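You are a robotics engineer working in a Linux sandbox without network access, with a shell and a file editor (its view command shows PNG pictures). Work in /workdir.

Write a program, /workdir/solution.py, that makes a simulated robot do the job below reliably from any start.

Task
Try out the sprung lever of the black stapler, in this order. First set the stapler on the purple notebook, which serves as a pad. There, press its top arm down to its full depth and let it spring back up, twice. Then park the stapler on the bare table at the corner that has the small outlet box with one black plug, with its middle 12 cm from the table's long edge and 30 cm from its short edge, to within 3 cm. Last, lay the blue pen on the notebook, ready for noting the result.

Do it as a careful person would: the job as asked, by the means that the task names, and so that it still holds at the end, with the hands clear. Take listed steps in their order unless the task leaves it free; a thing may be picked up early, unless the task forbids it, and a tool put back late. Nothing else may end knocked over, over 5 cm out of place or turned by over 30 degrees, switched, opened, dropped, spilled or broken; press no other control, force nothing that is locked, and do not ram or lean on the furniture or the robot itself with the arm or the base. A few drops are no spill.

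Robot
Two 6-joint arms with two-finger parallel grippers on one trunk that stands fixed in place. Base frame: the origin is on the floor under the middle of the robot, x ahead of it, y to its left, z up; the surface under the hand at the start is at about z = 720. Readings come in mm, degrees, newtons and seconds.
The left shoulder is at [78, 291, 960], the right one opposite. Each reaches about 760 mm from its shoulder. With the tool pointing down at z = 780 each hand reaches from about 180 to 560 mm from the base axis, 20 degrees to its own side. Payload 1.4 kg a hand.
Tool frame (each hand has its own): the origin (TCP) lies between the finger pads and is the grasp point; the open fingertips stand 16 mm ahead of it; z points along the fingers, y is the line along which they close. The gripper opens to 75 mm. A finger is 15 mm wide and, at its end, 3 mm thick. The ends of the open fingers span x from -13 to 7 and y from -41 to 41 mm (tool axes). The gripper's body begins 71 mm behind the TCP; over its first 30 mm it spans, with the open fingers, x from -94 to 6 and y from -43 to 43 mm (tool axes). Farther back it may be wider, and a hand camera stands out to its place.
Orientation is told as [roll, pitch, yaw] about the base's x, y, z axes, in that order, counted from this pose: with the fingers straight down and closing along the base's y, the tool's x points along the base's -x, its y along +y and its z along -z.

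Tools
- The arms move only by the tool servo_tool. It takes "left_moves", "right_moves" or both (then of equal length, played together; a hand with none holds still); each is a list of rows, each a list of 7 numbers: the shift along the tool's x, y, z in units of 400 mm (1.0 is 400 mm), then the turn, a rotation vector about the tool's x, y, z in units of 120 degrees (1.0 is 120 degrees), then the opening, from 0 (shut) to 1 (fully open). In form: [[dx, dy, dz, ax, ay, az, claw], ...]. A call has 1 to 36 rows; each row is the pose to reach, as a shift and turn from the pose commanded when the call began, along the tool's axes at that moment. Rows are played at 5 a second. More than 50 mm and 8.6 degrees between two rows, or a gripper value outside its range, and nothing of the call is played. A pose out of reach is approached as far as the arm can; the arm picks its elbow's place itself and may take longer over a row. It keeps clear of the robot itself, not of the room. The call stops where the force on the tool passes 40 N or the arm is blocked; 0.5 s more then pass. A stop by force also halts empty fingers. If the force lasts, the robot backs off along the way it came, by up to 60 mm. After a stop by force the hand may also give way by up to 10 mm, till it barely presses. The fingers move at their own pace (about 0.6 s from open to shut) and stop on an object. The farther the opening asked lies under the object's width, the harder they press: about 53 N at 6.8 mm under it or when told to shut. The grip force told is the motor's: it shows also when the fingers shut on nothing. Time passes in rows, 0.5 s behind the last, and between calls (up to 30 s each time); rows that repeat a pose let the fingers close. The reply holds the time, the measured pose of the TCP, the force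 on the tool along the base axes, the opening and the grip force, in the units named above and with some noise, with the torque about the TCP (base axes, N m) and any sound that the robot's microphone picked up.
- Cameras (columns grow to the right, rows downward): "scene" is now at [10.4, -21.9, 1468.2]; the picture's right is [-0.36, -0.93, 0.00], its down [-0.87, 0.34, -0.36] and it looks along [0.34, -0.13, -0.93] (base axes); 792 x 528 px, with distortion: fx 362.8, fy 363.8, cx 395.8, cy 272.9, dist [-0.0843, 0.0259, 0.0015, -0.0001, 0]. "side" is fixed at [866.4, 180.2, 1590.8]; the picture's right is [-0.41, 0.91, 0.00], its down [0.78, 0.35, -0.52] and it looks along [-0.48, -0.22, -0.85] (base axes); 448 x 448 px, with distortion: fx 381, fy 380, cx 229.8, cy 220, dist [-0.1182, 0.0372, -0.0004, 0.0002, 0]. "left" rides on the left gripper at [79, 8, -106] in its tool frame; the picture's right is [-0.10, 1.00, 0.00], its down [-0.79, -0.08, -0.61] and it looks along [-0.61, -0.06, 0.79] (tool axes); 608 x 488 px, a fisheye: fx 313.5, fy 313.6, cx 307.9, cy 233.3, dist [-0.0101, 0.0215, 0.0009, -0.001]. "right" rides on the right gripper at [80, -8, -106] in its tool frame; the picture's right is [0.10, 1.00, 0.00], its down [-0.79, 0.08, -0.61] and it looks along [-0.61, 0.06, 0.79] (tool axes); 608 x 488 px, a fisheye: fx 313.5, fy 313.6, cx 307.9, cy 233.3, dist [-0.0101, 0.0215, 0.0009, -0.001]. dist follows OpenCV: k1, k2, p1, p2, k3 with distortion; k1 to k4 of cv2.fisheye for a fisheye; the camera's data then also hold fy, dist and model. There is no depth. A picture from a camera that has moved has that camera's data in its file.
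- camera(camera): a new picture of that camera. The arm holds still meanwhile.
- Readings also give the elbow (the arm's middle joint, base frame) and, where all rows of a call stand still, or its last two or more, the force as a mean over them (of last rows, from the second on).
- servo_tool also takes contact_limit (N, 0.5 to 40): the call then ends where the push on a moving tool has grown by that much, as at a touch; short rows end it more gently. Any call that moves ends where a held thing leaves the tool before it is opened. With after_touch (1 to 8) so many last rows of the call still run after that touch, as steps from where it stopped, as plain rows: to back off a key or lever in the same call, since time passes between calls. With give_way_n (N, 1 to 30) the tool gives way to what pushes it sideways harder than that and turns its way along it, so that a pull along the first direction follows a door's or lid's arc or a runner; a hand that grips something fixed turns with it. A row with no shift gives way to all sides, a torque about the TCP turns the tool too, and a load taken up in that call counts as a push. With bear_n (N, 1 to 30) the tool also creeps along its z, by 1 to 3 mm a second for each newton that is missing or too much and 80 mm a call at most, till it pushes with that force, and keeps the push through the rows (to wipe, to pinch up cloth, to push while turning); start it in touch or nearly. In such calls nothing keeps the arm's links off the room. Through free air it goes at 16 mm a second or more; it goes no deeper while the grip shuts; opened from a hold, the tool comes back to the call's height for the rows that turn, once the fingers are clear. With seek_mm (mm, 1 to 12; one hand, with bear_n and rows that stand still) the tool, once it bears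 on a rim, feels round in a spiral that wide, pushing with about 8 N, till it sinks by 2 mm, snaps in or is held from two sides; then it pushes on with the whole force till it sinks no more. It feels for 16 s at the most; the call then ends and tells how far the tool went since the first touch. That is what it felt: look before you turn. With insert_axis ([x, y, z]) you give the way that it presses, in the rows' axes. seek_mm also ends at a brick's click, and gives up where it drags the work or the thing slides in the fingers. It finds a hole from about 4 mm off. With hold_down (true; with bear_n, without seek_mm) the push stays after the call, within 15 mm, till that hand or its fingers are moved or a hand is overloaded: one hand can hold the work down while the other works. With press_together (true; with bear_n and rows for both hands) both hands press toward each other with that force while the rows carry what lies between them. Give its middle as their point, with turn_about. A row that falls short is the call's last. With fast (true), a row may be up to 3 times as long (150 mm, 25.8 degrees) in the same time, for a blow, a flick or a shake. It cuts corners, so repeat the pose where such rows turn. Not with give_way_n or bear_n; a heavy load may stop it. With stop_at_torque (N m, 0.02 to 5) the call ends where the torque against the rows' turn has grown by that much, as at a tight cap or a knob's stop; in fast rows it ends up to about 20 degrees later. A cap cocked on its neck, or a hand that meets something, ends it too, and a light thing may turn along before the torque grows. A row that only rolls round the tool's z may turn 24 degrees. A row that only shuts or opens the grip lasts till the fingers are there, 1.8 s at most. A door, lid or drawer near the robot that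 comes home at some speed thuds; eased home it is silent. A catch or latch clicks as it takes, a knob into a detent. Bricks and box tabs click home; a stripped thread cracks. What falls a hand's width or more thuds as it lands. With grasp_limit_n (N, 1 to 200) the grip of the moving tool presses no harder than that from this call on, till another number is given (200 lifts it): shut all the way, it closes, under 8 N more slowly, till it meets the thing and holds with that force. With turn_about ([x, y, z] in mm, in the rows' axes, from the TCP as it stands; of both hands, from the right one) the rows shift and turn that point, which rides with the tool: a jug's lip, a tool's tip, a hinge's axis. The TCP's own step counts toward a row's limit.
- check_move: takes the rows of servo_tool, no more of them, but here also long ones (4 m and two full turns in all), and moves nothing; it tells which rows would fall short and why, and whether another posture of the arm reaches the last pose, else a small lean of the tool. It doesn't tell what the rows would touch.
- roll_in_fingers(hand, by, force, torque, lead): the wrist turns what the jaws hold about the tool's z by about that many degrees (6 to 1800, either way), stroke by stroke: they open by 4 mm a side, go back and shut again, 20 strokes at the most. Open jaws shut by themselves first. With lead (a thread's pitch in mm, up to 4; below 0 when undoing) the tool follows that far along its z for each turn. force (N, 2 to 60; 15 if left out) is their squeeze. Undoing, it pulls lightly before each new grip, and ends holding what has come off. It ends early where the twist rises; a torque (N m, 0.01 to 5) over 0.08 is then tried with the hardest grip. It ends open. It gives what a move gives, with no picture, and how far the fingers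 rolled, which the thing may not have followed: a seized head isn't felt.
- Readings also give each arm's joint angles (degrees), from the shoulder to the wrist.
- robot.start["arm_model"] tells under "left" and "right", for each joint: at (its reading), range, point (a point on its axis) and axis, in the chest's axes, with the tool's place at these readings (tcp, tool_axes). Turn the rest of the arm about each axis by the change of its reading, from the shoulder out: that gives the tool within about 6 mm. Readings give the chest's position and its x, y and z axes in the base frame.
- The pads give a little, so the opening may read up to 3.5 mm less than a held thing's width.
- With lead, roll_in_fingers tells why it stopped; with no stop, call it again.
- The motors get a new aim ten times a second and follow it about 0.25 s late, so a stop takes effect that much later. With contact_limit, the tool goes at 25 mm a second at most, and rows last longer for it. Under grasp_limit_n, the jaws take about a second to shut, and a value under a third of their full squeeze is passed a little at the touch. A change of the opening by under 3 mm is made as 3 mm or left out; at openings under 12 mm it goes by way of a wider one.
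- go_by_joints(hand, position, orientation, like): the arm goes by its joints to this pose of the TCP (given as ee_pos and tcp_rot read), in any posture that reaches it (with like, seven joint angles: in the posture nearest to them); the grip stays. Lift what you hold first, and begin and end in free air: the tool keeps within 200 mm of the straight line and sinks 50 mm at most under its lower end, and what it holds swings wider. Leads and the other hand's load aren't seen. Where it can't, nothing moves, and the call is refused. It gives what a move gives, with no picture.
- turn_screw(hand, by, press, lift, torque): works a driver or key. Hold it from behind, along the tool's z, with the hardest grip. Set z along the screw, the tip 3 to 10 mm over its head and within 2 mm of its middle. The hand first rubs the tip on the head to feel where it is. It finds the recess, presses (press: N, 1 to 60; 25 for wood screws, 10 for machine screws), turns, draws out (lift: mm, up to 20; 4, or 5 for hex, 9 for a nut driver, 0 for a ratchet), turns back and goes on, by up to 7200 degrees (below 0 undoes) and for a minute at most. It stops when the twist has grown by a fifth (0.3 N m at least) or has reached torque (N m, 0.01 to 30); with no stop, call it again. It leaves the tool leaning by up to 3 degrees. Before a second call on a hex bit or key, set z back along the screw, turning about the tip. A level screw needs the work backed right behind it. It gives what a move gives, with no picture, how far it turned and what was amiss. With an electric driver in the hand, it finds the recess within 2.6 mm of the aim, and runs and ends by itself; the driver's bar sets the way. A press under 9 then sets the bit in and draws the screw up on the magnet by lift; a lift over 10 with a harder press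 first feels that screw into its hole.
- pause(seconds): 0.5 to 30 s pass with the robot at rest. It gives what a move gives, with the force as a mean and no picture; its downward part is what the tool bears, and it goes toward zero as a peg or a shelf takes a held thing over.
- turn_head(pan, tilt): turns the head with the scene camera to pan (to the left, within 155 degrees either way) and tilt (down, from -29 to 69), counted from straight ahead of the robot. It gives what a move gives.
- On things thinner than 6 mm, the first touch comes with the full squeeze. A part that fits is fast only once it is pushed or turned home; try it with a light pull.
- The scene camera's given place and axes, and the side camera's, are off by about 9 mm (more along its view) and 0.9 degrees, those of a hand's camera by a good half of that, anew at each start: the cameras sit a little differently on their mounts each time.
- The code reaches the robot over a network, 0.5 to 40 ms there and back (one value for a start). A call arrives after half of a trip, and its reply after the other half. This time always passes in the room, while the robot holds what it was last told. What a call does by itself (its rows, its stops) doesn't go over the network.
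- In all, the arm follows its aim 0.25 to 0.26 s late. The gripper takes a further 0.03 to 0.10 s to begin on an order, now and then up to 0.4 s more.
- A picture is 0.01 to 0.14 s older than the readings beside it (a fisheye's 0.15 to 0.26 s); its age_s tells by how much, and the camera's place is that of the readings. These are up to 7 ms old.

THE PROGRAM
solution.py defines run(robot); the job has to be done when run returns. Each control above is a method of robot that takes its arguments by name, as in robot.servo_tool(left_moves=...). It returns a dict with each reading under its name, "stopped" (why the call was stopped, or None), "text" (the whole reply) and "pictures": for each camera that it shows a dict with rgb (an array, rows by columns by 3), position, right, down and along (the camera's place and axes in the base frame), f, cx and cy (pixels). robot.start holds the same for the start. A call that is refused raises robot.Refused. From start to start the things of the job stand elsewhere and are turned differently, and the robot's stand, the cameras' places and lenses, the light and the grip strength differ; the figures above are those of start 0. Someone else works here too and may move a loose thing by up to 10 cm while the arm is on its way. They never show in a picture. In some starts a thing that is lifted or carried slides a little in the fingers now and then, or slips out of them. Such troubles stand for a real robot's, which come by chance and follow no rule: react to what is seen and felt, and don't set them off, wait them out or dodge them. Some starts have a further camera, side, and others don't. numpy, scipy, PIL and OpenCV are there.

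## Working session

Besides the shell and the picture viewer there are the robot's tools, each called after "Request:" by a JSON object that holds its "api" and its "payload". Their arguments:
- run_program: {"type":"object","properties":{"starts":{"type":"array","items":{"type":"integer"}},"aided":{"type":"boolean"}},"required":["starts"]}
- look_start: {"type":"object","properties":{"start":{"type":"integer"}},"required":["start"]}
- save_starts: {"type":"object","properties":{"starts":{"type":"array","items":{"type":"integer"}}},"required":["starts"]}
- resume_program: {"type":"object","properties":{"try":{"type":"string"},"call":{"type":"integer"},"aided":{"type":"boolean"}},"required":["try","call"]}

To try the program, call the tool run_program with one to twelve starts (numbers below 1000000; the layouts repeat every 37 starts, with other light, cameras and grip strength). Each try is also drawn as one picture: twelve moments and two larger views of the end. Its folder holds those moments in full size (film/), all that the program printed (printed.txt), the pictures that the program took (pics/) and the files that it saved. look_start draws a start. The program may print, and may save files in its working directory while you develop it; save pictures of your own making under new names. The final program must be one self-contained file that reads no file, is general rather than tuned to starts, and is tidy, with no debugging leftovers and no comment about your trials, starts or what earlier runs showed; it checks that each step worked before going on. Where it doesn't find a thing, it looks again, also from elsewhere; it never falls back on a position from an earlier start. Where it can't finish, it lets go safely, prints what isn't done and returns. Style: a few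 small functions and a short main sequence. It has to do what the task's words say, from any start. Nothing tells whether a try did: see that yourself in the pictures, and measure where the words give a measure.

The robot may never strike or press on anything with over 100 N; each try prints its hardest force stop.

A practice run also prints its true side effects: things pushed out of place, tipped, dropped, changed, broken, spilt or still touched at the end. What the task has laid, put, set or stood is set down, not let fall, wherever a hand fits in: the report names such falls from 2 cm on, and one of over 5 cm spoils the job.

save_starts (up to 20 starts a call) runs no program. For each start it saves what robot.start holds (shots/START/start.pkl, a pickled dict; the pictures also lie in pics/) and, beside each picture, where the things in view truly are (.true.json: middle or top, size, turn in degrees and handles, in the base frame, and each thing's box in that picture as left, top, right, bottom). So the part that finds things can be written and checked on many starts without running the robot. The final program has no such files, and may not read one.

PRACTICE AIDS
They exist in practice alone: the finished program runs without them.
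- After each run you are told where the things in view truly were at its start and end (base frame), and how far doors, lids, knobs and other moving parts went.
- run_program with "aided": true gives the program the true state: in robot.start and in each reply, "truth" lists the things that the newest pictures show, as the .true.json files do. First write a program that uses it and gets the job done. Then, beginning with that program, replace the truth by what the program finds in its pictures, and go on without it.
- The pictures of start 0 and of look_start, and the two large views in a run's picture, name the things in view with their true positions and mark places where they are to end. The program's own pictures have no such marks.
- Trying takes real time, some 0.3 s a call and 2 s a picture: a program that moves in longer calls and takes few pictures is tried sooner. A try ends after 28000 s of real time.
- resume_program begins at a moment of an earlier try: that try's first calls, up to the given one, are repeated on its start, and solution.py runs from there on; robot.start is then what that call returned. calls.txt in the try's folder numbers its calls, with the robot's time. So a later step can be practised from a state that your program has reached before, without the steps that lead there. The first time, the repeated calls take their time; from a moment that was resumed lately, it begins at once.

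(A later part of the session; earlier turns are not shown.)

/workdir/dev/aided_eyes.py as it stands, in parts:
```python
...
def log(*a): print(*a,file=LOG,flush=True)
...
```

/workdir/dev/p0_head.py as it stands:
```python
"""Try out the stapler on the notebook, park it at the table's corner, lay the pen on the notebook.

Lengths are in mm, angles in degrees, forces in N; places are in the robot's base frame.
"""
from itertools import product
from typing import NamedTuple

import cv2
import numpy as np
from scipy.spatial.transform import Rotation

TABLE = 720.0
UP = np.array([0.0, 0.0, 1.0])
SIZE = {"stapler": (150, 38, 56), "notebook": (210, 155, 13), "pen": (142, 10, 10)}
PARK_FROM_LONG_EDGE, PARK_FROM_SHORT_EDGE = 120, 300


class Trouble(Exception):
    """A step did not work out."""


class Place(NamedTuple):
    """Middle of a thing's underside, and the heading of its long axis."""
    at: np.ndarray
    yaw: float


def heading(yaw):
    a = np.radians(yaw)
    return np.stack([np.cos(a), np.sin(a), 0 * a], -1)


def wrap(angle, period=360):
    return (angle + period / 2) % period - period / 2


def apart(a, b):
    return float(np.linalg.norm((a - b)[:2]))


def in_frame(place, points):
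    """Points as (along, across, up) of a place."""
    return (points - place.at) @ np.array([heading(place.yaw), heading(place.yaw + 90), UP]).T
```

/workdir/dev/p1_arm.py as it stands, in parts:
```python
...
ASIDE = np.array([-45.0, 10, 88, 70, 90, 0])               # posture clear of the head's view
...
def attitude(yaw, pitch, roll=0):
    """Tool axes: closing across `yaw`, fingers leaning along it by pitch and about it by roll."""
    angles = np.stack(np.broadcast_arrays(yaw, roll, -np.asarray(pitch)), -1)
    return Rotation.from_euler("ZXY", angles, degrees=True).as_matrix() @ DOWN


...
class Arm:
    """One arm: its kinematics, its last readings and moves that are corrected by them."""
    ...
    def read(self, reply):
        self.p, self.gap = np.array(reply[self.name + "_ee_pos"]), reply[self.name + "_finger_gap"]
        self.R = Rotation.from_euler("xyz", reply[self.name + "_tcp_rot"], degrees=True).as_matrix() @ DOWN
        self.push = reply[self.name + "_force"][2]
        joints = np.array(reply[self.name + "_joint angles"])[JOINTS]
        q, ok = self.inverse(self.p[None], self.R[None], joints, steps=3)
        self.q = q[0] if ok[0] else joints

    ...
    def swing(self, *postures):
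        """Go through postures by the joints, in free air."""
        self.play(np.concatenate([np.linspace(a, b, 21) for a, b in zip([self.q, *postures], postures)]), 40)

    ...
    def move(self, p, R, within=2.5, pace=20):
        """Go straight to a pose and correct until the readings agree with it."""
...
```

```bash
cd /workdir; cat > dev/lg.py <<'E'
import sys,re
L=open(f'/workdir/runs/{sys.argv[1]}/log.txt').read().split('\n'); a,b=int(sys.argv[2]),int(sys.argv[3]); n=-1; out=[]; last=None
for l in L:
    if l.startswith('PIC'): n=int(l.split()[1])
    if not a<=n<b or not l: continue
    m=re.match(r'\s+(\w) send/(\S+) (\d+) \[(.*)\] Fz (\S+) gap (\S+)',l)
    if m:
        w=m[2].split('/')[0]; w='wd' if 'withdraw' in m[2] else w; p=[round(float(v)) for v in m[4].split()]
        t=f"({p[0]},{p[1]},{p[2]} F{float(m[5]):.0f}"+(f" g{m[6]})" if last is None or abs(float(m[6])-last[1])>.4 else ')')
        if last and last[0]==w and out[-1][0]==' ': out[-1]+=t
        else: out.append(f' {m[1]} {w} '+t)
        last=(w,float(m[6]))
    else: out.append(l.replace('.0','').replace(', ',','))
print('\n'.join(out))
E
python3 dev/lg.py 010_start11 14 40 | head -70; echo; echo ==10; python3 dev/lg.py 010_start10 20 40
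```

```text
PIC 14 hand stapler ([318,-249,749],-161,0) ([318,-250,726],83,0) ([745,151,725],177,0) -0
 r move (353,-236,818 F0 g0.0)
 r sink (354,-236,815 F2)(355,-236,813 F2)(355,-236,810 F2)(355,-236,808 F2)(356,-236,807 F3)(356,-236,804 F4)(357,-236,801 F4)(358,-235,799 F4)(358,-235,797 F5)(358,-235,795 F6)(358,-235,794 F8)(358,-235,794 F11)(359,-235,794 F13)(359,-234,793 F15)(359,-235,793 F16)(359,-235,792 F19)(359,-235,792 F22)(359,-235,792 F23)
PIC 15 hand stapler ([319,-249,749],-161,0) ([318,-250,726],83,0) ([745,151,725],177,0) 9
 r move (357,-237,804 F1)(346,-237,818 F-3)(358,-238,824 F-2)
 r wd (355,-238,881 F-2)(294,-259,903 F0)(289,-529,998 F1 g74.9)
PIC 16 survey ([319,-249,749],-161,0) ([318,-250,726],83,0) ([745,151,725],177,0) -0
 r swing (260,-270,905 F3)
 r move (260,-270,905 F2)(260,-270,905 F2)(260,-270,905 F3)(260,-270,905 F2)(260,-270,904 F2)
 r wd (288,-529,1000 F-1)
PIC 17 survey ([319,-249,749],-161,0) ([318,-250,726],83,0) ([745,151,725],177,0) -0
 r swing (259,-269,907 F2)
 r move (259,-269,906 F2)(259,-269,906 F2)(259,-269,906 F2)(259,-269,906 F2)(259,-269,906 F2)
 r wd (284,-530,1000 F1)
PIC 18 survey ([319,-249,749],-161,0) ([318,-250,726],83,0) ([745,151,725],177,0) -0
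 r swing (260,-270,906 F3)
 r move (260,-270,906 F2)(260,-270,906 F2)(260,-270,906 F2)(260,-270,906 F2)(260,-270,906 F3)
 r wd (288,-529,1003 F-3)
PIC 19 survey ([319,-249,749],-161,0) ([318,-250,726],83,0) ([745,151,725],177,0) -0
 l swing (644,154,871 F0)
 l move (643,157,806 F2)
PIC 20 hand pen ([319,-249,749],-161,0) ([318,-250,726],83,0) ([745,151,725],177,0) -0
 l move (711,155,761 F1)(707,152,760 F-4)(708,154,761 F-2)
PIC 21 hand pen ([319,-249,749],-161,0) ([318,-250,726],83,0) ([745,151,725],177,0) -0
 l move (711,152,765 F-0 g40.0)(710,154,762 F2)
 l sink (712,152,759 F1)(711,152,758 F2)(711,152,757 F2)(711,152,754 F2)(711,152,753 F2)(711,152,749 F1)(711,152,748 F1)(711,152,747 F2)(710,152,742 F-0)(710,151,741 F2)(711,151,741 F3)(713,150,741 F2)
PIC 22 hand pen ([319,-249,749],-161,0) ([318,-250,726],83,0) ([745,151,725],177,0) -0
 l fingers (713,150,741 F2 g8.2)
 l move (712,151,846 F0)
 l carry (664,117,844 F0)(627,86,852 F-0)(586,50,850 F-1)(544,18,852 F-2)(502,-16,851 F-2)(460,-52,854 F-1)(418,-88,849 F-1)(380,-122,853 F0)(341,-154,849 F0)(297,-192,851 F0)
 l move (279,-207,850 F1)
PIC 23 hand pen ([319,-249,749],-161,0) ([318,-250,726],83,0) ([307,-225,832],131,4) -0
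PIC 24 carrying ([319,-249,749],-161,0) ([318,-250,726],83,0) ([307,-225,832],131,4) -0
 l move (287,-222,798 F9)(288,-222,794 F13)(284,-220,777 F11)(284,-216,776 F10)(286,-220,783 F1)
 l wd (283,-215,832 F-2)(238,-167,903 F-1)(286,529,1008 F1 g75.0)
PIC 25 survey ([329,-266,749],-172,0) ([318,-250,726],83,0) ([280,-138,725],-19,180) -0
 r swing (310,-175,868 F-0)
 r move (311,-178,807 F0)
PIC 26 hand pen ([329,-266,749],-172,0) ([318,-250,726],83,0) ([280,-138,725],-19,180) -0
 r move (269,-138,765 F1)(268,-138,765 F2)(268,-138,765 F2)(268,-138,765 F2)(268,-138,765 F2)
PIC 27 hand pen ([329,-266,749],-172,0) ([318,-250,726],83,0) ([280,-138,725],-19,180) -0
 r move (267,-138,765 F1 g39.9)(264,-132,761 F2)
 r sink (264,-131,760 F2)(263,-131,757 F2)(263,-131,755 F1)(262,-131,752 F2)(262,-131,750 F2)(262,-132,746 F2)(262,-132,744 F2)(262,-132,742 F2)(262,-131,740 F3)(262,-130,738 F4)(262,-131,738 F6)(262,-130,738 F9)(262,-130,738 F12)
PIC 28 hand pen ([329,-266,749],-172,0) ([318,-250,726],83,0) ([280,-138,725],-19,180) -0
 r fingers (269,-122,738 F10 g8.6)
 r move (265,-127,843 F-3)(270,-122,847 F-2)
 r carry (285,-170,848 F-1)(305,-209,846 F-1)
 r move (316,-231,846 F1)
PIC 29 hand pen ([316,-303,749],-168,0) ([298,-302,726],89,0) ([312,-244,834],-88,176) -0
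PIC 30 carrying ([316,-303,749],-168,0) ([298,-302,726],89,0) ([312,-244,834],-88,176) -0
 r move (321,-234,774 F9)(320,-232,766 F10)(320,-233,766 F10)(319,-232,764 F10)(319,-230,764 F10)
 r sink (318,-230,762 F9)
 r fingers (302,-228,752 F1 g27.6)
 r wd (301,-228,814 F-2)(309,-292,898 F-2)(288,-530,1001 F1 g74.7)
PIC 31 survey ([315,-303,749],-168,0) ([298,-302,726],89,0) ([297,-222,736],-113,100) -0

==10
PIC 20 survey ([514,39,736],-131,0) ([290,-177,726],-66,0) ([595,217,725],175,0) -0
 l swing (549,218,874 F2 g75.0)
 l move (547,224,803 F1)
PIC 21 hand pen ([514,39,736],-131,0) ([290,-177,726],-66,0) ([595,217,725],175,0) -0
 l move (614,214,762 F0)
PIC 22 hand pen ([514,39,736],-131,0) ([290,-177,726],-66,0) ([605,127,725],176,179) -0
 l wd (614,215,821 F-2)(551,222,902 F-1)(287,524,1006 F-2)
PIC 23 survey ([514,39,736],-131,0) ([290,-177,726],-66,0) ([605,127,725],176,179) -0
 l swing (555,132,863 F1)
 l move (559,130,807 F1)
PIC 24 hand pen ([514,39,736],-131,0) ([290,-177,726],-66,0) ([605,127,725],176,179) -0
 l move (624,128,764 F1)(623,125,763 F1)
PIC 25 hand pen ([514,39,736],-131,0) ([290,-177,726],-66,0) ([605,127,725],176,179) -0
 l move (623,126,757 F1 g40.0)(623,125,757 F-1)(624,126,761 F-2)
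 l sink (623,127,758 F-1)(621,126,755 F1)(621,126,753 F1)(622,126,753 F2)(622,127,749 F2)(621,126,747 F0)(622,126,744 F2)(622,125,743 F1)(622,125,740 F2)(622,125,738 F1)(621,125,735 F2)(621,126,732 F3)(621,125,732 F3)(621,126,732 F3)(621,125,732 F4)
PIC 26 hand pen ([514,39,736],-131,0) ([290,-177,726],-66,0) ([605,127,725],176,179) -0
 l fingers (625,125,731 F4 g8.4)
 l move (622,126,802 F-2)(626,124,813 F-3)
 l carry (585,86,811 F-0)(542,51,811 F0)(506,11,811 F-1)(466,-29,812 F-1)(425,-66,814 F0)(387,-103,809 F0)(347,-142,811 F0)
 l move (308,-181,813 F0)
PIC 27 hand pen ([514,39,736],-131,0) ([290,-177,726],-66,0) ([286,-190,803],169,171) -0
PIC 28 carrying ([514,39,736],-131,0) ([290,-177,726],-66,0) ([286,-190,803],169,171) -0
 l move (308,-181,813 F1)(308,-181,813 F0)(308,-181,813 F1)(308,-181,813 F0)(308,-181,813 F-0)
 l wd (308,-183,873 F-2)(245,-170,900 F1)(285,527,1008 F-2 g75.0)
PIC 29 survey ([514,39,736],-131,0) ([290,-177,726],-66,0) ([226,-175,738],164,179) -0
 r swing (211,-143,884 F0)
 r move (208,-146,827 F1)(208,-146,827 F2)(208,-146,827 F1)(212,-143,821 F2)
PIC 30 hand pen ([514,39,736],-131,0) ([290,-177,726],-66,0) ([226,-175,738],164,179) -0
 r move (264,-186,776 F1)(259,-185,774 F2)
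PIC 31 hand pen ([514,39,736],-131,0) ([290,-177,726],-66,0) ([226,-175,738],164,179) -0
 r move (260,-185,773 F1 g40.0)
 r sink (261,-185,770 F2)(259,-185,767 F2)(260,-185,766 F3)(260,-185,766 F4)(260,-185,766 F4)(260,-185,766 F3)
PIC 32 hand pen ([514,39,736],-131,0) ([290,-177,726],-66,0) ([226,-175,738],164,179) -0
 r fingers (260,-185,766 F4 g0.0)(260,-184,766 F3 g40.0)
 r wd (261,-184,827 F-2)(212,-141,899 F-2)(287,-530,1003 F-1 g75.0)
PIC 33 survey ([514,39,736],-131,0) ([290,-177,726],-66,0) ([226,-175,738],164,179) -0
```

```bash
cd /workdir; python3 dev/lg.py 010_start23 20 29 | cut -c1-420 | sed 's/PIC \([0-9]*\) \([a-z ]*\).*) (\(.*\)) .*/PIC \1 \2 \3/'; echo ==9;  python3 dev/lg.py 010_start9 22 28 | cut -c1-420| sed 's/PIC \([0-9]*\) \([a-z ]*\).*) (\(.*\)) .*/PIC \1 \2 \3/'; cd dev; python3 - <<'E'
import pickle,cv2,numpy as np
ims=[]
for r,k in (('010_start23',22),('010_start23',23),('010_start23',27),('010_start9',22),('010_start9',23),('010_start9',27)):
    d=pickle.load(open(f'../runs/{r}/pic{k}.pkl','rb')); im=cv2.rotate(d['cam']['rgb'],cv2.ROTATE_180)[130:,60:-60].copy(); cv2.putText(im,r+' '+str(k),(5,20),0,.6,(0,255,0),2); ims.append(cv2.resize(im,(488,358)))
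cv2.imwrite('/tmp/m.png',np.vstack([np.hstack(ims[:3]),np.hstack(ims[3:])])[:,:,::-1])
E
cd ..; cat dev/p0_head.py dev/p1_arm.py > solution.py; cat >> solution.py <<'E'
def run(robot):
    R=Arm(robot,'right'); L=Arm(robot,'left'); L.swing(ASIDE)
    for yaw,pitch in ((0,0),(0,30),(45,30)):
      A=attitude(yaw,pitch); R.move(np.array([420,-150,900.]),A)
      for z in (740,770,800,830,860,890,920):
        last=''
        for x in range(340,180,-5):
            rows=[[*(R.R.T@(np.array([xx,-150,z])-R.p)/400),0,0,0,1] for xx in (420,x)]
            t=robot.check_move(right_moves=[[float(v) for v in r] for r in rows])['text']
            if last and t!=last: break
            last=t
        print(yaw,pitch,z,x,'cam',np.round(np.array([x,-150,z])+A@[80,-8,-106]),t[:150] if z in(770,860) else '')
E
```

```text
PIC 20 survey  [703,201,725],-100,0
 l swing (686,261,859 F-1 g75.0)
 l move (687,268,809 F2)
PIC 21 hand pen  [703,201,725],-100,0
 l move (704,199,758 F0)(702,203,756 F-2)(704,199,768 F-1)(701,203,757 F1)(704,200,767 F1)
PIC 22 hand pen  [703,201,725],-100,0
 l move (703,202,759 F2 g40.0)
 l sink (702,201,759 F2)(702,202,755 F2)(703,201,754 F1)(702,201,752 F1)(702,201,749 F2)(706,200,748 F2)(705,200,748 F3)(706,200,748 F3)
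PIC 23 hand pen  [703,201,725],-100,0
 l fingers (708,200,748 F2 g0.0)(708,200,750 F1 g40.0)
 l wd (705,201,799 F-2)(692,262,907 F0)(285,531,1005 F-0 g75.0)
PIC 24 survey  [730,200,725],-97,179
 l swing (701,254,866 F1)
 l move (700,258,812 F2)
PIC 25 hand pen  [730,200,725],-97,179
 l move (732,201,761 F0)(728,200,756 F-2)(730,199,764 F-2)
PIC 26 hand pen  [730,200,725],-97,179
 l move (732,200,763 F1 g40.0)(729,201,758 F1)
 l sink (729,201,758 F1)(729,200,757 F2)(728,201,754 F2)(728,200,750 F3)(728,200,748 F3)(729,200,748 F3)(732,200,748 F4)(733,200,748 F5)
PIC 27 hand pen  [733,200,725],-94,179
 l fingers (734,199,748 F2 g0.0)(735,200,750 F0 g40.0)
 l wd (732,199,798 F-2)(700,257,898 F0)(286,530,1009 F-1 g75.0)
PIC 28 survey  [750,204,725],-77,180
 l swing (704,285,865 F1)
 l move (702,293,805 F2)
==9
PIC 22 hand pen  [510,187,725],47,0
 l move (511,185,761 F1 g40.0)
 l sink (510,186,759 F2)(510,186,755 F3)(510,187,754 F1)(509,187,751 F1)(509,187,749 F1)(510,187,747 F1)(510,187,744 F1)(510,188,741 F1)(508,188,738 F1)(508,188,737 F3)(508,188,737 F5)(508,189,737 F6)(508,188,737 F6)
PIC 23 hand pen  [510,187,725],47,0
 l fingers (510,188,736 F7 g14.3)(501,195,737 F7 g40.0)
 l wd (505,192,788 F-2)(463,141,899 F-1)(285,528,1002 F-2 g75.0)
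PIC 24 survey  [510,187,725],47,0
 l swing (468,141,865 F0)
 l move (466,140,807 F1)
PIC 25 hand pen  [510,187,725],47,0
 l move (511,191,764 F1)(511,186,762 F2)
PIC 26 hand pen  [510,187,725],47,0
 l move (508,188,758 F1 g40.0)
 l sink (508,187,755 F1)(509,187,754 F1)(509,187,751 F2)(509,186,749 F2)(509,186,747 F2)(510,186,745 F2)(509,186,742 F2)(508,187,739 F2)(508,187,738 F2)(508,187,737 F4)(508,186,737 F6)(508,187,737 F5)(508,186,737 F5)
PIC 27 hand pen  [510,187,725],47,0
 l fingers (509,188,737 F4 g8.7)
 l move (509,188,807 F-2)(509,186,817 F-2)
 l carry (486,140,818 F-2)(459,94,818 F-1)(437,46,815 F-0)(416,3,819 F1)(391,-46,818 F0)(364,-94,817 F-1)
 l move (353,-116,815 F-0)
```

View /tmp/m.png

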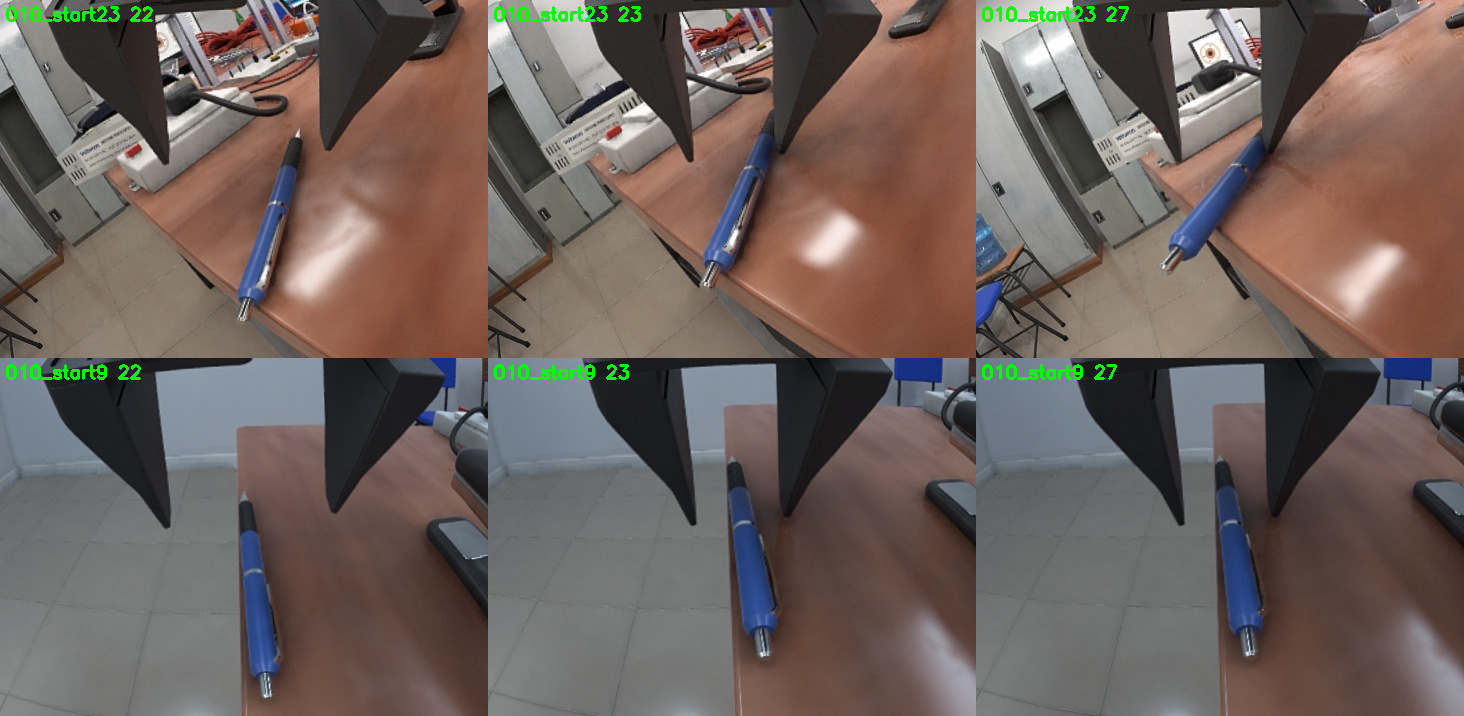

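Request:
{"api": "run_program", "payload": {"starts": [0], "aided": true}}

```text
start 0: the program ran to its end; ended at 10 s after 524 calls; force stops 0; side effects: none; picture: runs/011_start0/film.png
truly, at the start (base frame, mm): stapler middle [637.0, -5.0, 736.0], turned -135.0 degrees; notebook middle [322.0, -165.0, 726.0], turned 124.0 degrees; stapler arm middle [636.0, -6.0, 761.0], turned to -0.0 degrees (shut 0.0, open 9.0); table front edge top [202.0, -357.0, 720.0], turned -135.0 degrees; pen middle [708.0, 161.0, 725.0], turned 175.0 degrees; test probe middle [526.0, -257.0, 726.0], turned -135.0 degrees; printed wheel middle [615.0, -194.0, 760.0], turned to 0.0 degrees (shut 0.0, open 360.0); long link middle [408.0, -436.0, 728.0], turned -127.0 degrees; red meter lead middle [477.0, -428.0, 726.0]; USB cable middle [625.0, -312.0, 735.0]; motor test rig middle [666.0, -143.0, 751.0], turned -135.0 degrees; insulated screwdriver middle [255.0, -514.0, 726.0], turned 135.0 degrees; USB plug middle [707.0, -209.0, 752.0], turned -141.0 degrees; speed knob middle [701.0, -90.0, 752.0], turned to 0.0 degrees (shut 0.0, open 270.0); meter dial middle [668.0, -379.0, 755.0], turned to 0.0 degrees (shut 0.0, open 270.0); short link middle [281.0, -551.0, 728.0], turned -155.0 degrees
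truly, at the end (base frame, mm): stapler middle [637.0, -5.0, 736.0], turned -135.0 degrees; notebook middle [322.0, -165.0, 726.0], turned 124.0 degrees; stapler arm middle [636.0, -6.0, 761.0], turned to -0.0 degrees (shut 0.0, open 9.0); table front edge top [202.0, -357.0, 720.0], turned -135.0 degrees; pen middle [708.0, 161.0, 725.0], turned 175.0 degrees; test probe middle [526.0, -257.0, 726.0], turned -135.0 degrees; printed wheel middle [615.0, -194.0, 760.0], turned to 0.0 degrees (shut 0.0, open 360.0); motor test rig middle [666.0, -143.0, 751.0], turned -135.0 degrees; USB cable middle [625.0, -312.0, 735.0]; speed knob middle [701.0, -90.0, 752.0], turned to 0.0 degrees (shut 0.0, open 270.0); long link middle [408.0, -436.0, 728.0], turned -127.0 degrees; USB plug middle [707.0, -209.0, 752.0], turned -141.0 degrees; red meter lead middle [477.0, -428.0, 726.0]; black meter lead middle [728.0, -176.0, 732.0]; meter dial middle [668.0, -379.0, 755.0], turned to 0.0 degrees (shut 0.0, open 270.0); multimeter middle [682.0, -391.0, 741.0], turned -131.0 degrees
truly, parts that move: stapler arm turns from 0 (shut) to 9 (open) degrees: -0 at the start, -0 to -0 on the way, -0 at the end; printed wheel turns from 0 (shut) to 360 (open) degrees: 0 at the start, 0 to 0 on the way, 0 at the end; speed knob turns from 0 (shut) to 270 (open) degrees: 0 at the start, 0 to 0 on the way, 0 at the end; meter dial turns from 0 (shut) to 270 (open) degrees: 0 at the start, 0 to 0 on the way, 0 at the end
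0 0 740 260 cam [ 180. -158.  846.] 
0 0 770 185 cam [ 105. -158.  876.] every row is in reach
0 0 800 185 cam [ 105. -158.  906.] 
0 0 830 185 cam [ 105. -158.  936.] 
0 0 860 185 cam [ 105. -158.  966.] every row is in reach
0 0 890 185 cam [ 105. -158.  996.] 
0 0 920 185 cam [ 105. -158. 1026.] 
0 30 740 305 cam [ 183. -158.  792.] 
0 30 770 305 cam [ 183. -158.  822.] right hand would fall short: row 2 (row 2: the arm would meet the robot's body; short by 6.0 mm and 0.0 degrees; no clear posture reaches the last pos
0 30 800 305 cam [ 183. -158.  852.] 
0 30 830 185 cam [  63. -158.  882.] 
0 30 860 185 cam [  63. -158.  912.] every row is in reach
0 30 890 185 cam [  63. -158.  942.] 
0 30 920 185 cam [  63. -158.  972.] 
45 30 740 265 cam [ 184. -242.  792.] 
45 30 770 265 cam [ 184. -242.  822.] right hand would fall short: row 2 (row 2: the arm would meet the robot's body; short by 4.0 mm and 0.0 degrees; no clear posture reaches the last pos
45 30 800 265 cam [ 184. -242.  852.] 
45 30 830 215 cam [ 134. -242.  882.] 
45 30 860 190 cam [ 109. -242.  912.] right hand would fall short: row 2 (row 2: the arm would meet the robot's body; short by 7.0 mm and 0.0 degrees; no clear posture reaches the last pos
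45 30 890 210 cam [ 129. -242.  942.] 
45 30 920 210 cam [ 129. -242.  972.]
```

```bash
cd /workdir/dev; ls -la . ../runs; cat p0_head.py p1_arm.py
```

```text
.:
total 68
drwxr-xr-x 2 agent agent 4096 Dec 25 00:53 .
drwxr-xr-x 7 agent agent 4096 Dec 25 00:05 ..
-rw-r--r-- 1 agent agent 2014 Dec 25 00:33 aided_eyes.py
-rw-r--r-- 1 agent agent  645 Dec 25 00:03 common.py
-rw-r--r-- 1 agent agent 1175 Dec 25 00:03 kin.py
-rw-r--r-- 1 agent agent  776 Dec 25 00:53 lg.py
-rw-r--r-- 1 agent agent 2571 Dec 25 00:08 lib0.py
-rw-r--r-- 1 agent agent 1141 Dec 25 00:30 p0_head.py
-rw-r--r-- 1 agent agent 7053 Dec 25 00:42 p1_arm.py
-rw-r--r-- 1 agent agent 8441 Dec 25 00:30 p2_plan.py
-rw-r--r-- 1 agent agent 6577 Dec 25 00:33 p4_task.py
-rw-r--r-- 1 agent agent 1376 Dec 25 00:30 t_plan.py
-rw-r--r-- 1 agent agent  822 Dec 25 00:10 vis0.py

../runs:
total 68
drwxr-xr-x 17 agent agent 4096 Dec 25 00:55 .
drwxr-xr-x  7 agent agent 4096 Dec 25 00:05 ..
drwxr-xr-x  3 agent agent 4096 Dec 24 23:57 002_start1
drwxr-xr-x  4 agent agent 4096 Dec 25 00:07 004_start0
drwxr-xr-x  4 agent agent 4096 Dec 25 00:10 005_start0
drwxr-xr-x  4 agent agent 4096 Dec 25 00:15 006_start1
drwxr-xr-x  4 agent agent 4096 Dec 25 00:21 007_start2
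drwxr-xr-x  4 agent agent 4096 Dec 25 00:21 007_start3
drwxr-xr-x  4 agent agent 4096 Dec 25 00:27 008_start17
drwxr-xr-x  4 agent agent 4096 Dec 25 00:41 009_start0
drwxr-xr-x  4 agent agent 4096 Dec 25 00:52 010_start10
drwxr-xr-x  4 agent agent 4096 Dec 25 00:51 010_start11
drwxr-xr-x  4 agent agent 4096 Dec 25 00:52 010_start23
drwxr-xr-x  4 agent agent 4096 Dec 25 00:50 010_start4
drwxr-xr-x  4 agent agent 4096 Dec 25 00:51 010_start6
drwxr-xr-x  4 agent agent 4096 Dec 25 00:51 010_start9
drwxr-xr-x  4 agent agent 4096 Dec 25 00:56 011_start0
"""Try out the stapler on the notebook, park it at the table's corner, lay the pen on the notebook.

Lengths are in mm, angles in degrees, forces in N; places are in the robot's base frame.
"""
from itertools import product
from typing import NamedTuple

import cv2
import numpy as np
from scipy.spatial.transform import Rotation

TABLE = 720.0
UP = np.array([0.0, 0.0, 1.0])
SIZE = {"stapler": (150, 38, 56), "notebook": (210, 155, 13), "pen": (142, 10, 10)}
PARK_FROM_LONG_EDGE, PARK_FROM_SHORT_EDGE = 120, 300


class Trouble(Exception):
    """A step did not work out."""


class Place(NamedTuple):
    """Middle of a thing's underside, and the heading of its long axis."""
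    at: np.ndarray
    yaw: float


def heading(yaw):
    a = np.radians(yaw)
    return np.stack([np.cos(a), np.sin(a), 0 * a], -1)


def wrap(angle, period=360):
    return (angle + period / 2) % period - period / 2


def apart(a, b):
    return float(np.linalg.norm((a - b)[:2]))


def in_frame(place, points):
    """Points as (along, across, up) of a place."""
    return (points - place.at) @ np.array([heading(place.yaw), heading(place.yaw + 90), UP]).T


# ---------------------------------------------------------------- arms

JOINTS = [0, 1, 3, 4, 5, 6]
FRICTION = np.array([0.25, 0.75, 0.35, 0.25, 0.3, 0.25])   # how far a joint trails its aim
ASIDE = np.array([-45.0, 10, 88, 70, 90, 0])               # posture clear of the head's view
BENT_ELBOW = 24
DOWN = np.diag([-1.0, 1, -1])
FULL_OPENING = 75


def attitude(yaw, pitch, roll=0):
    """Tool axes: closing across `yaw`, fingers leaning along it by pitch and about it by roll."""
    angles = np.stack(np.broadcast_arrays(yaw, roll, -np.asarray(pitch)), -1)
    return Rotation.from_euler("ZXY", angles, degrees=True).as_matrix() @ DOWN


def turn_between(a, b):
    """Rotation vector (base axes, radians) that takes axes a to axes b."""
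    return Rotation.from_matrix(b @ np.swapaxes(a, -1, -2)).as_rotvec()


class Arm:
    """One arm: its kinematics, its last readings and moves that are corrected by them."""

    def __init__(self, robot, name):
        self.robot, self.name = robot, name
        model, chest = robot.start["arm_model"][name], np.array(robot.start["chest position"])
        self.zero, self.limits, points, axes = (
            np.array(model[key], float)[JOINTS] for key in ("at", "range", "point", "axis"))
        self.limits[2, 0] = BENT_ELBOW
        self.points, self.axes = points + chest, axes / np.linalg.norm(axes, axis=1)[:, None]
        self.tcp = model["tcp"] + chest
        self.tool = Rotation.from_matrix(np.transpose(model["tool_axes"])).as_matrix()
        self.lead, self.opening, self.holding = np.zeros(6), FULL_OPENING, False
        self.read(robot.start)

    def read(self, reply):
        self.p, self.gap = np.array(reply[self.name + "_ee_pos"]), reply[self.name + "_finger_gap"]
        self.R = Rotation.from_euler("xyz", reply[self.name + "_tcp_rot"], degrees=True).as_matrix() @ DOWN
        self.push = reply[self.name + "_force"][2]
        joints = np.array(reply[self.name + "_joint angles"])[JOINTS]
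        q, ok = self.inverse(self.p[None], self.R[None], joints, steps=3)
        self.q = q[0] if ok[0] else joints

    def forward(self, q):
        """TCP places, tool axes and Jacobians (per radian) for rows of joint angles."""
        R, shift = np.tile(np.eye(3), (len(q), 1, 1)), np.zeros((len(q), 3))
        axes, points = [], []
        for axis, point, angle in zip(self.axes, self.points, np.radians(q - self.zero).T):
            axes.append(R @ axis)
            points.append(R @ point + shift)
            R = R @ Rotation.from_rotvec(angle[:, None] * axis).as_matrix()
            shift = points[-1] - R @ point
        p, axes = R @ self.tcp + shift, np.stack(axes, 1)
        jacobian = np.concatenate([np.cross(axes, p[:, None] - np.stack(points, 1)), 200 * axes], 2)
        return p, R @ self.tool, np.swapaxes(jacobian, 1, 2)

    def inverse(self, p, R, seed=(20, 40, 90, 20, 90, 0), steps=16):
        """Joint angles for rows of poses, and which of them are in reach."""
        q = np.broadcast_to(np.array(seed, float), (len(p), 6))
        for _ in range(steps):
            now_p, now_R, J = self.forward(q)
            miss = np.concatenate([p - now_p, 200 * turn_between(now_R, R)], 1)
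            Jt = np.swapaxes(J, 1, 2)
            change = np.degrees(np.linalg.solve(Jt @ J + 20 * np.eye(6), Jt @ miss[..., None])[..., 0])
            change /= np.maximum(1, np.abs(change).max(1, keepdims=True) / 25)
            q = np.clip(q + change, *self.limits.T)
        return q, np.linalg.norm(miss, axis=1) < 1.5

    def play(self, path, pace):
        """Follow joint postures from the first on, `pace` mm a row, ahead of each joint by its friction."""
        aims = [path[0] + self.lead]
        for before, q in zip(path, path[1:]):
            self.lead = np.clip(self.lead + 3 * (q - before), -FRICTION, FRICTION)
            aims.append(q + self.lead)
        p, R, _ = self.forward(np.array(aims))
        lengths = np.maximum(np.linalg.norm(np.diff(p, axis=0), axis=1) / pace,
                             np.linalg.norm(turn_between(R[:-1], R[1:]), axis=1) / 0.11)
        marks = np.r_[0, np.cumsum(lengths + 1e-6)]
        ticks = np.linspace(0, marks[-1], int(marks[-1]) + 2)
        p, R, _ = self.forward(np.transpose([np.interp(ticks, marks, a) for a in np.transpose(aims)]))
        for i in range(0, len(p) - 1, 34):
            shifts = (p[i + 1:i + 35] - p[i]) @ R[i] / 400
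            turns = Rotation.from_matrix(R[i].T @ R[i + 1:i + 35]).as_rotvec(degrees=True) / 120
            rows = np.c_[shifts, turns, np.full(len(shifts), self.opening / FULL_OPENING)].tolist()
            self.send(rows + rows[-1:] * 2)

    def send(self, rows):
        reply = self.robot.servo_tool(**{self.name + "_moves": rows})
        self.read(reply)
        if self.holding and self.gap < 3:
            self.holding = False
            raise Trouble("it slipped out of the fingers")
        if reply["stopped"]:
            self.lead = np.zeros(6)
            raise Trouble(f"the {self.name} arm was stopped: {reply['stopped']}")

    def swing(self, *postures):
        """Go through postures by the joints, in free air."""
        self.play(np.concatenate([np.linspace(a, b, 21) for a, b in zip([self.q, *postures], postures)]), 40)

    def line(self, p, R, step):
        """Joint postures, about `step` mm apart, on the straight way from here to a pose."""
        share = np.linspace(0, 1, int(np.linalg.norm(p - self.p) / step) + 2)[:, None]
        turns = Rotation.from_rotvec(share * turn_between(self.R, R)).as_matrix()
        return self.inverse(self.p + share * (p - self.p), turns @ self.R, self.q)[0]

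    def glide(self, p, R, pace=20):
        self.play(self.line(p, R, 12), pace)

    def move(self, p, R, within=2.5, pace=20):
        """Go straight to a pose and correct until the readings agree with it."""
        for _ in range(5):
            self.glide(p, R, pace)
            if np.linalg.norm(p - self.p) < within:
                break
        if np.linalg.norm(p - self.p) > within + 12:
            raise Trouble(f"the {self.name} hand did not get where it was sent")

    def rise(self, height):
        self.move(self.p + height * UP, self.R, within=6)

    def fingers(self, opening):
        self.opening = opening
        self.send([[0, 0, 0, 0, 0, 0, opening / FULL_OPENING]] * 5)

    def sink(self, p, R, force, give, step=2.5):
        """Feel the way down to p. True if something bears `force`, or holds the hand up by `give` mm."""
        path = self.line(np.r_[p[:2], p[2] - give - step], R, step)
        pushes, strained = [], False
        for k, height in enumerate(self.forward(path)[0][1:, 2]):
            self.play(path[k:k + 2], pace=10)
            pushes.append(self.push)
            load = self.push - min(np.mean(pushes[:3]), 2.0)
            if self.p[2] - height > give or load > 1.8 * force or (strained and load > force):
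                return True
            if self.p[2] < p[2] + step / 2:
                return False
            strained = load > force
        return True
```

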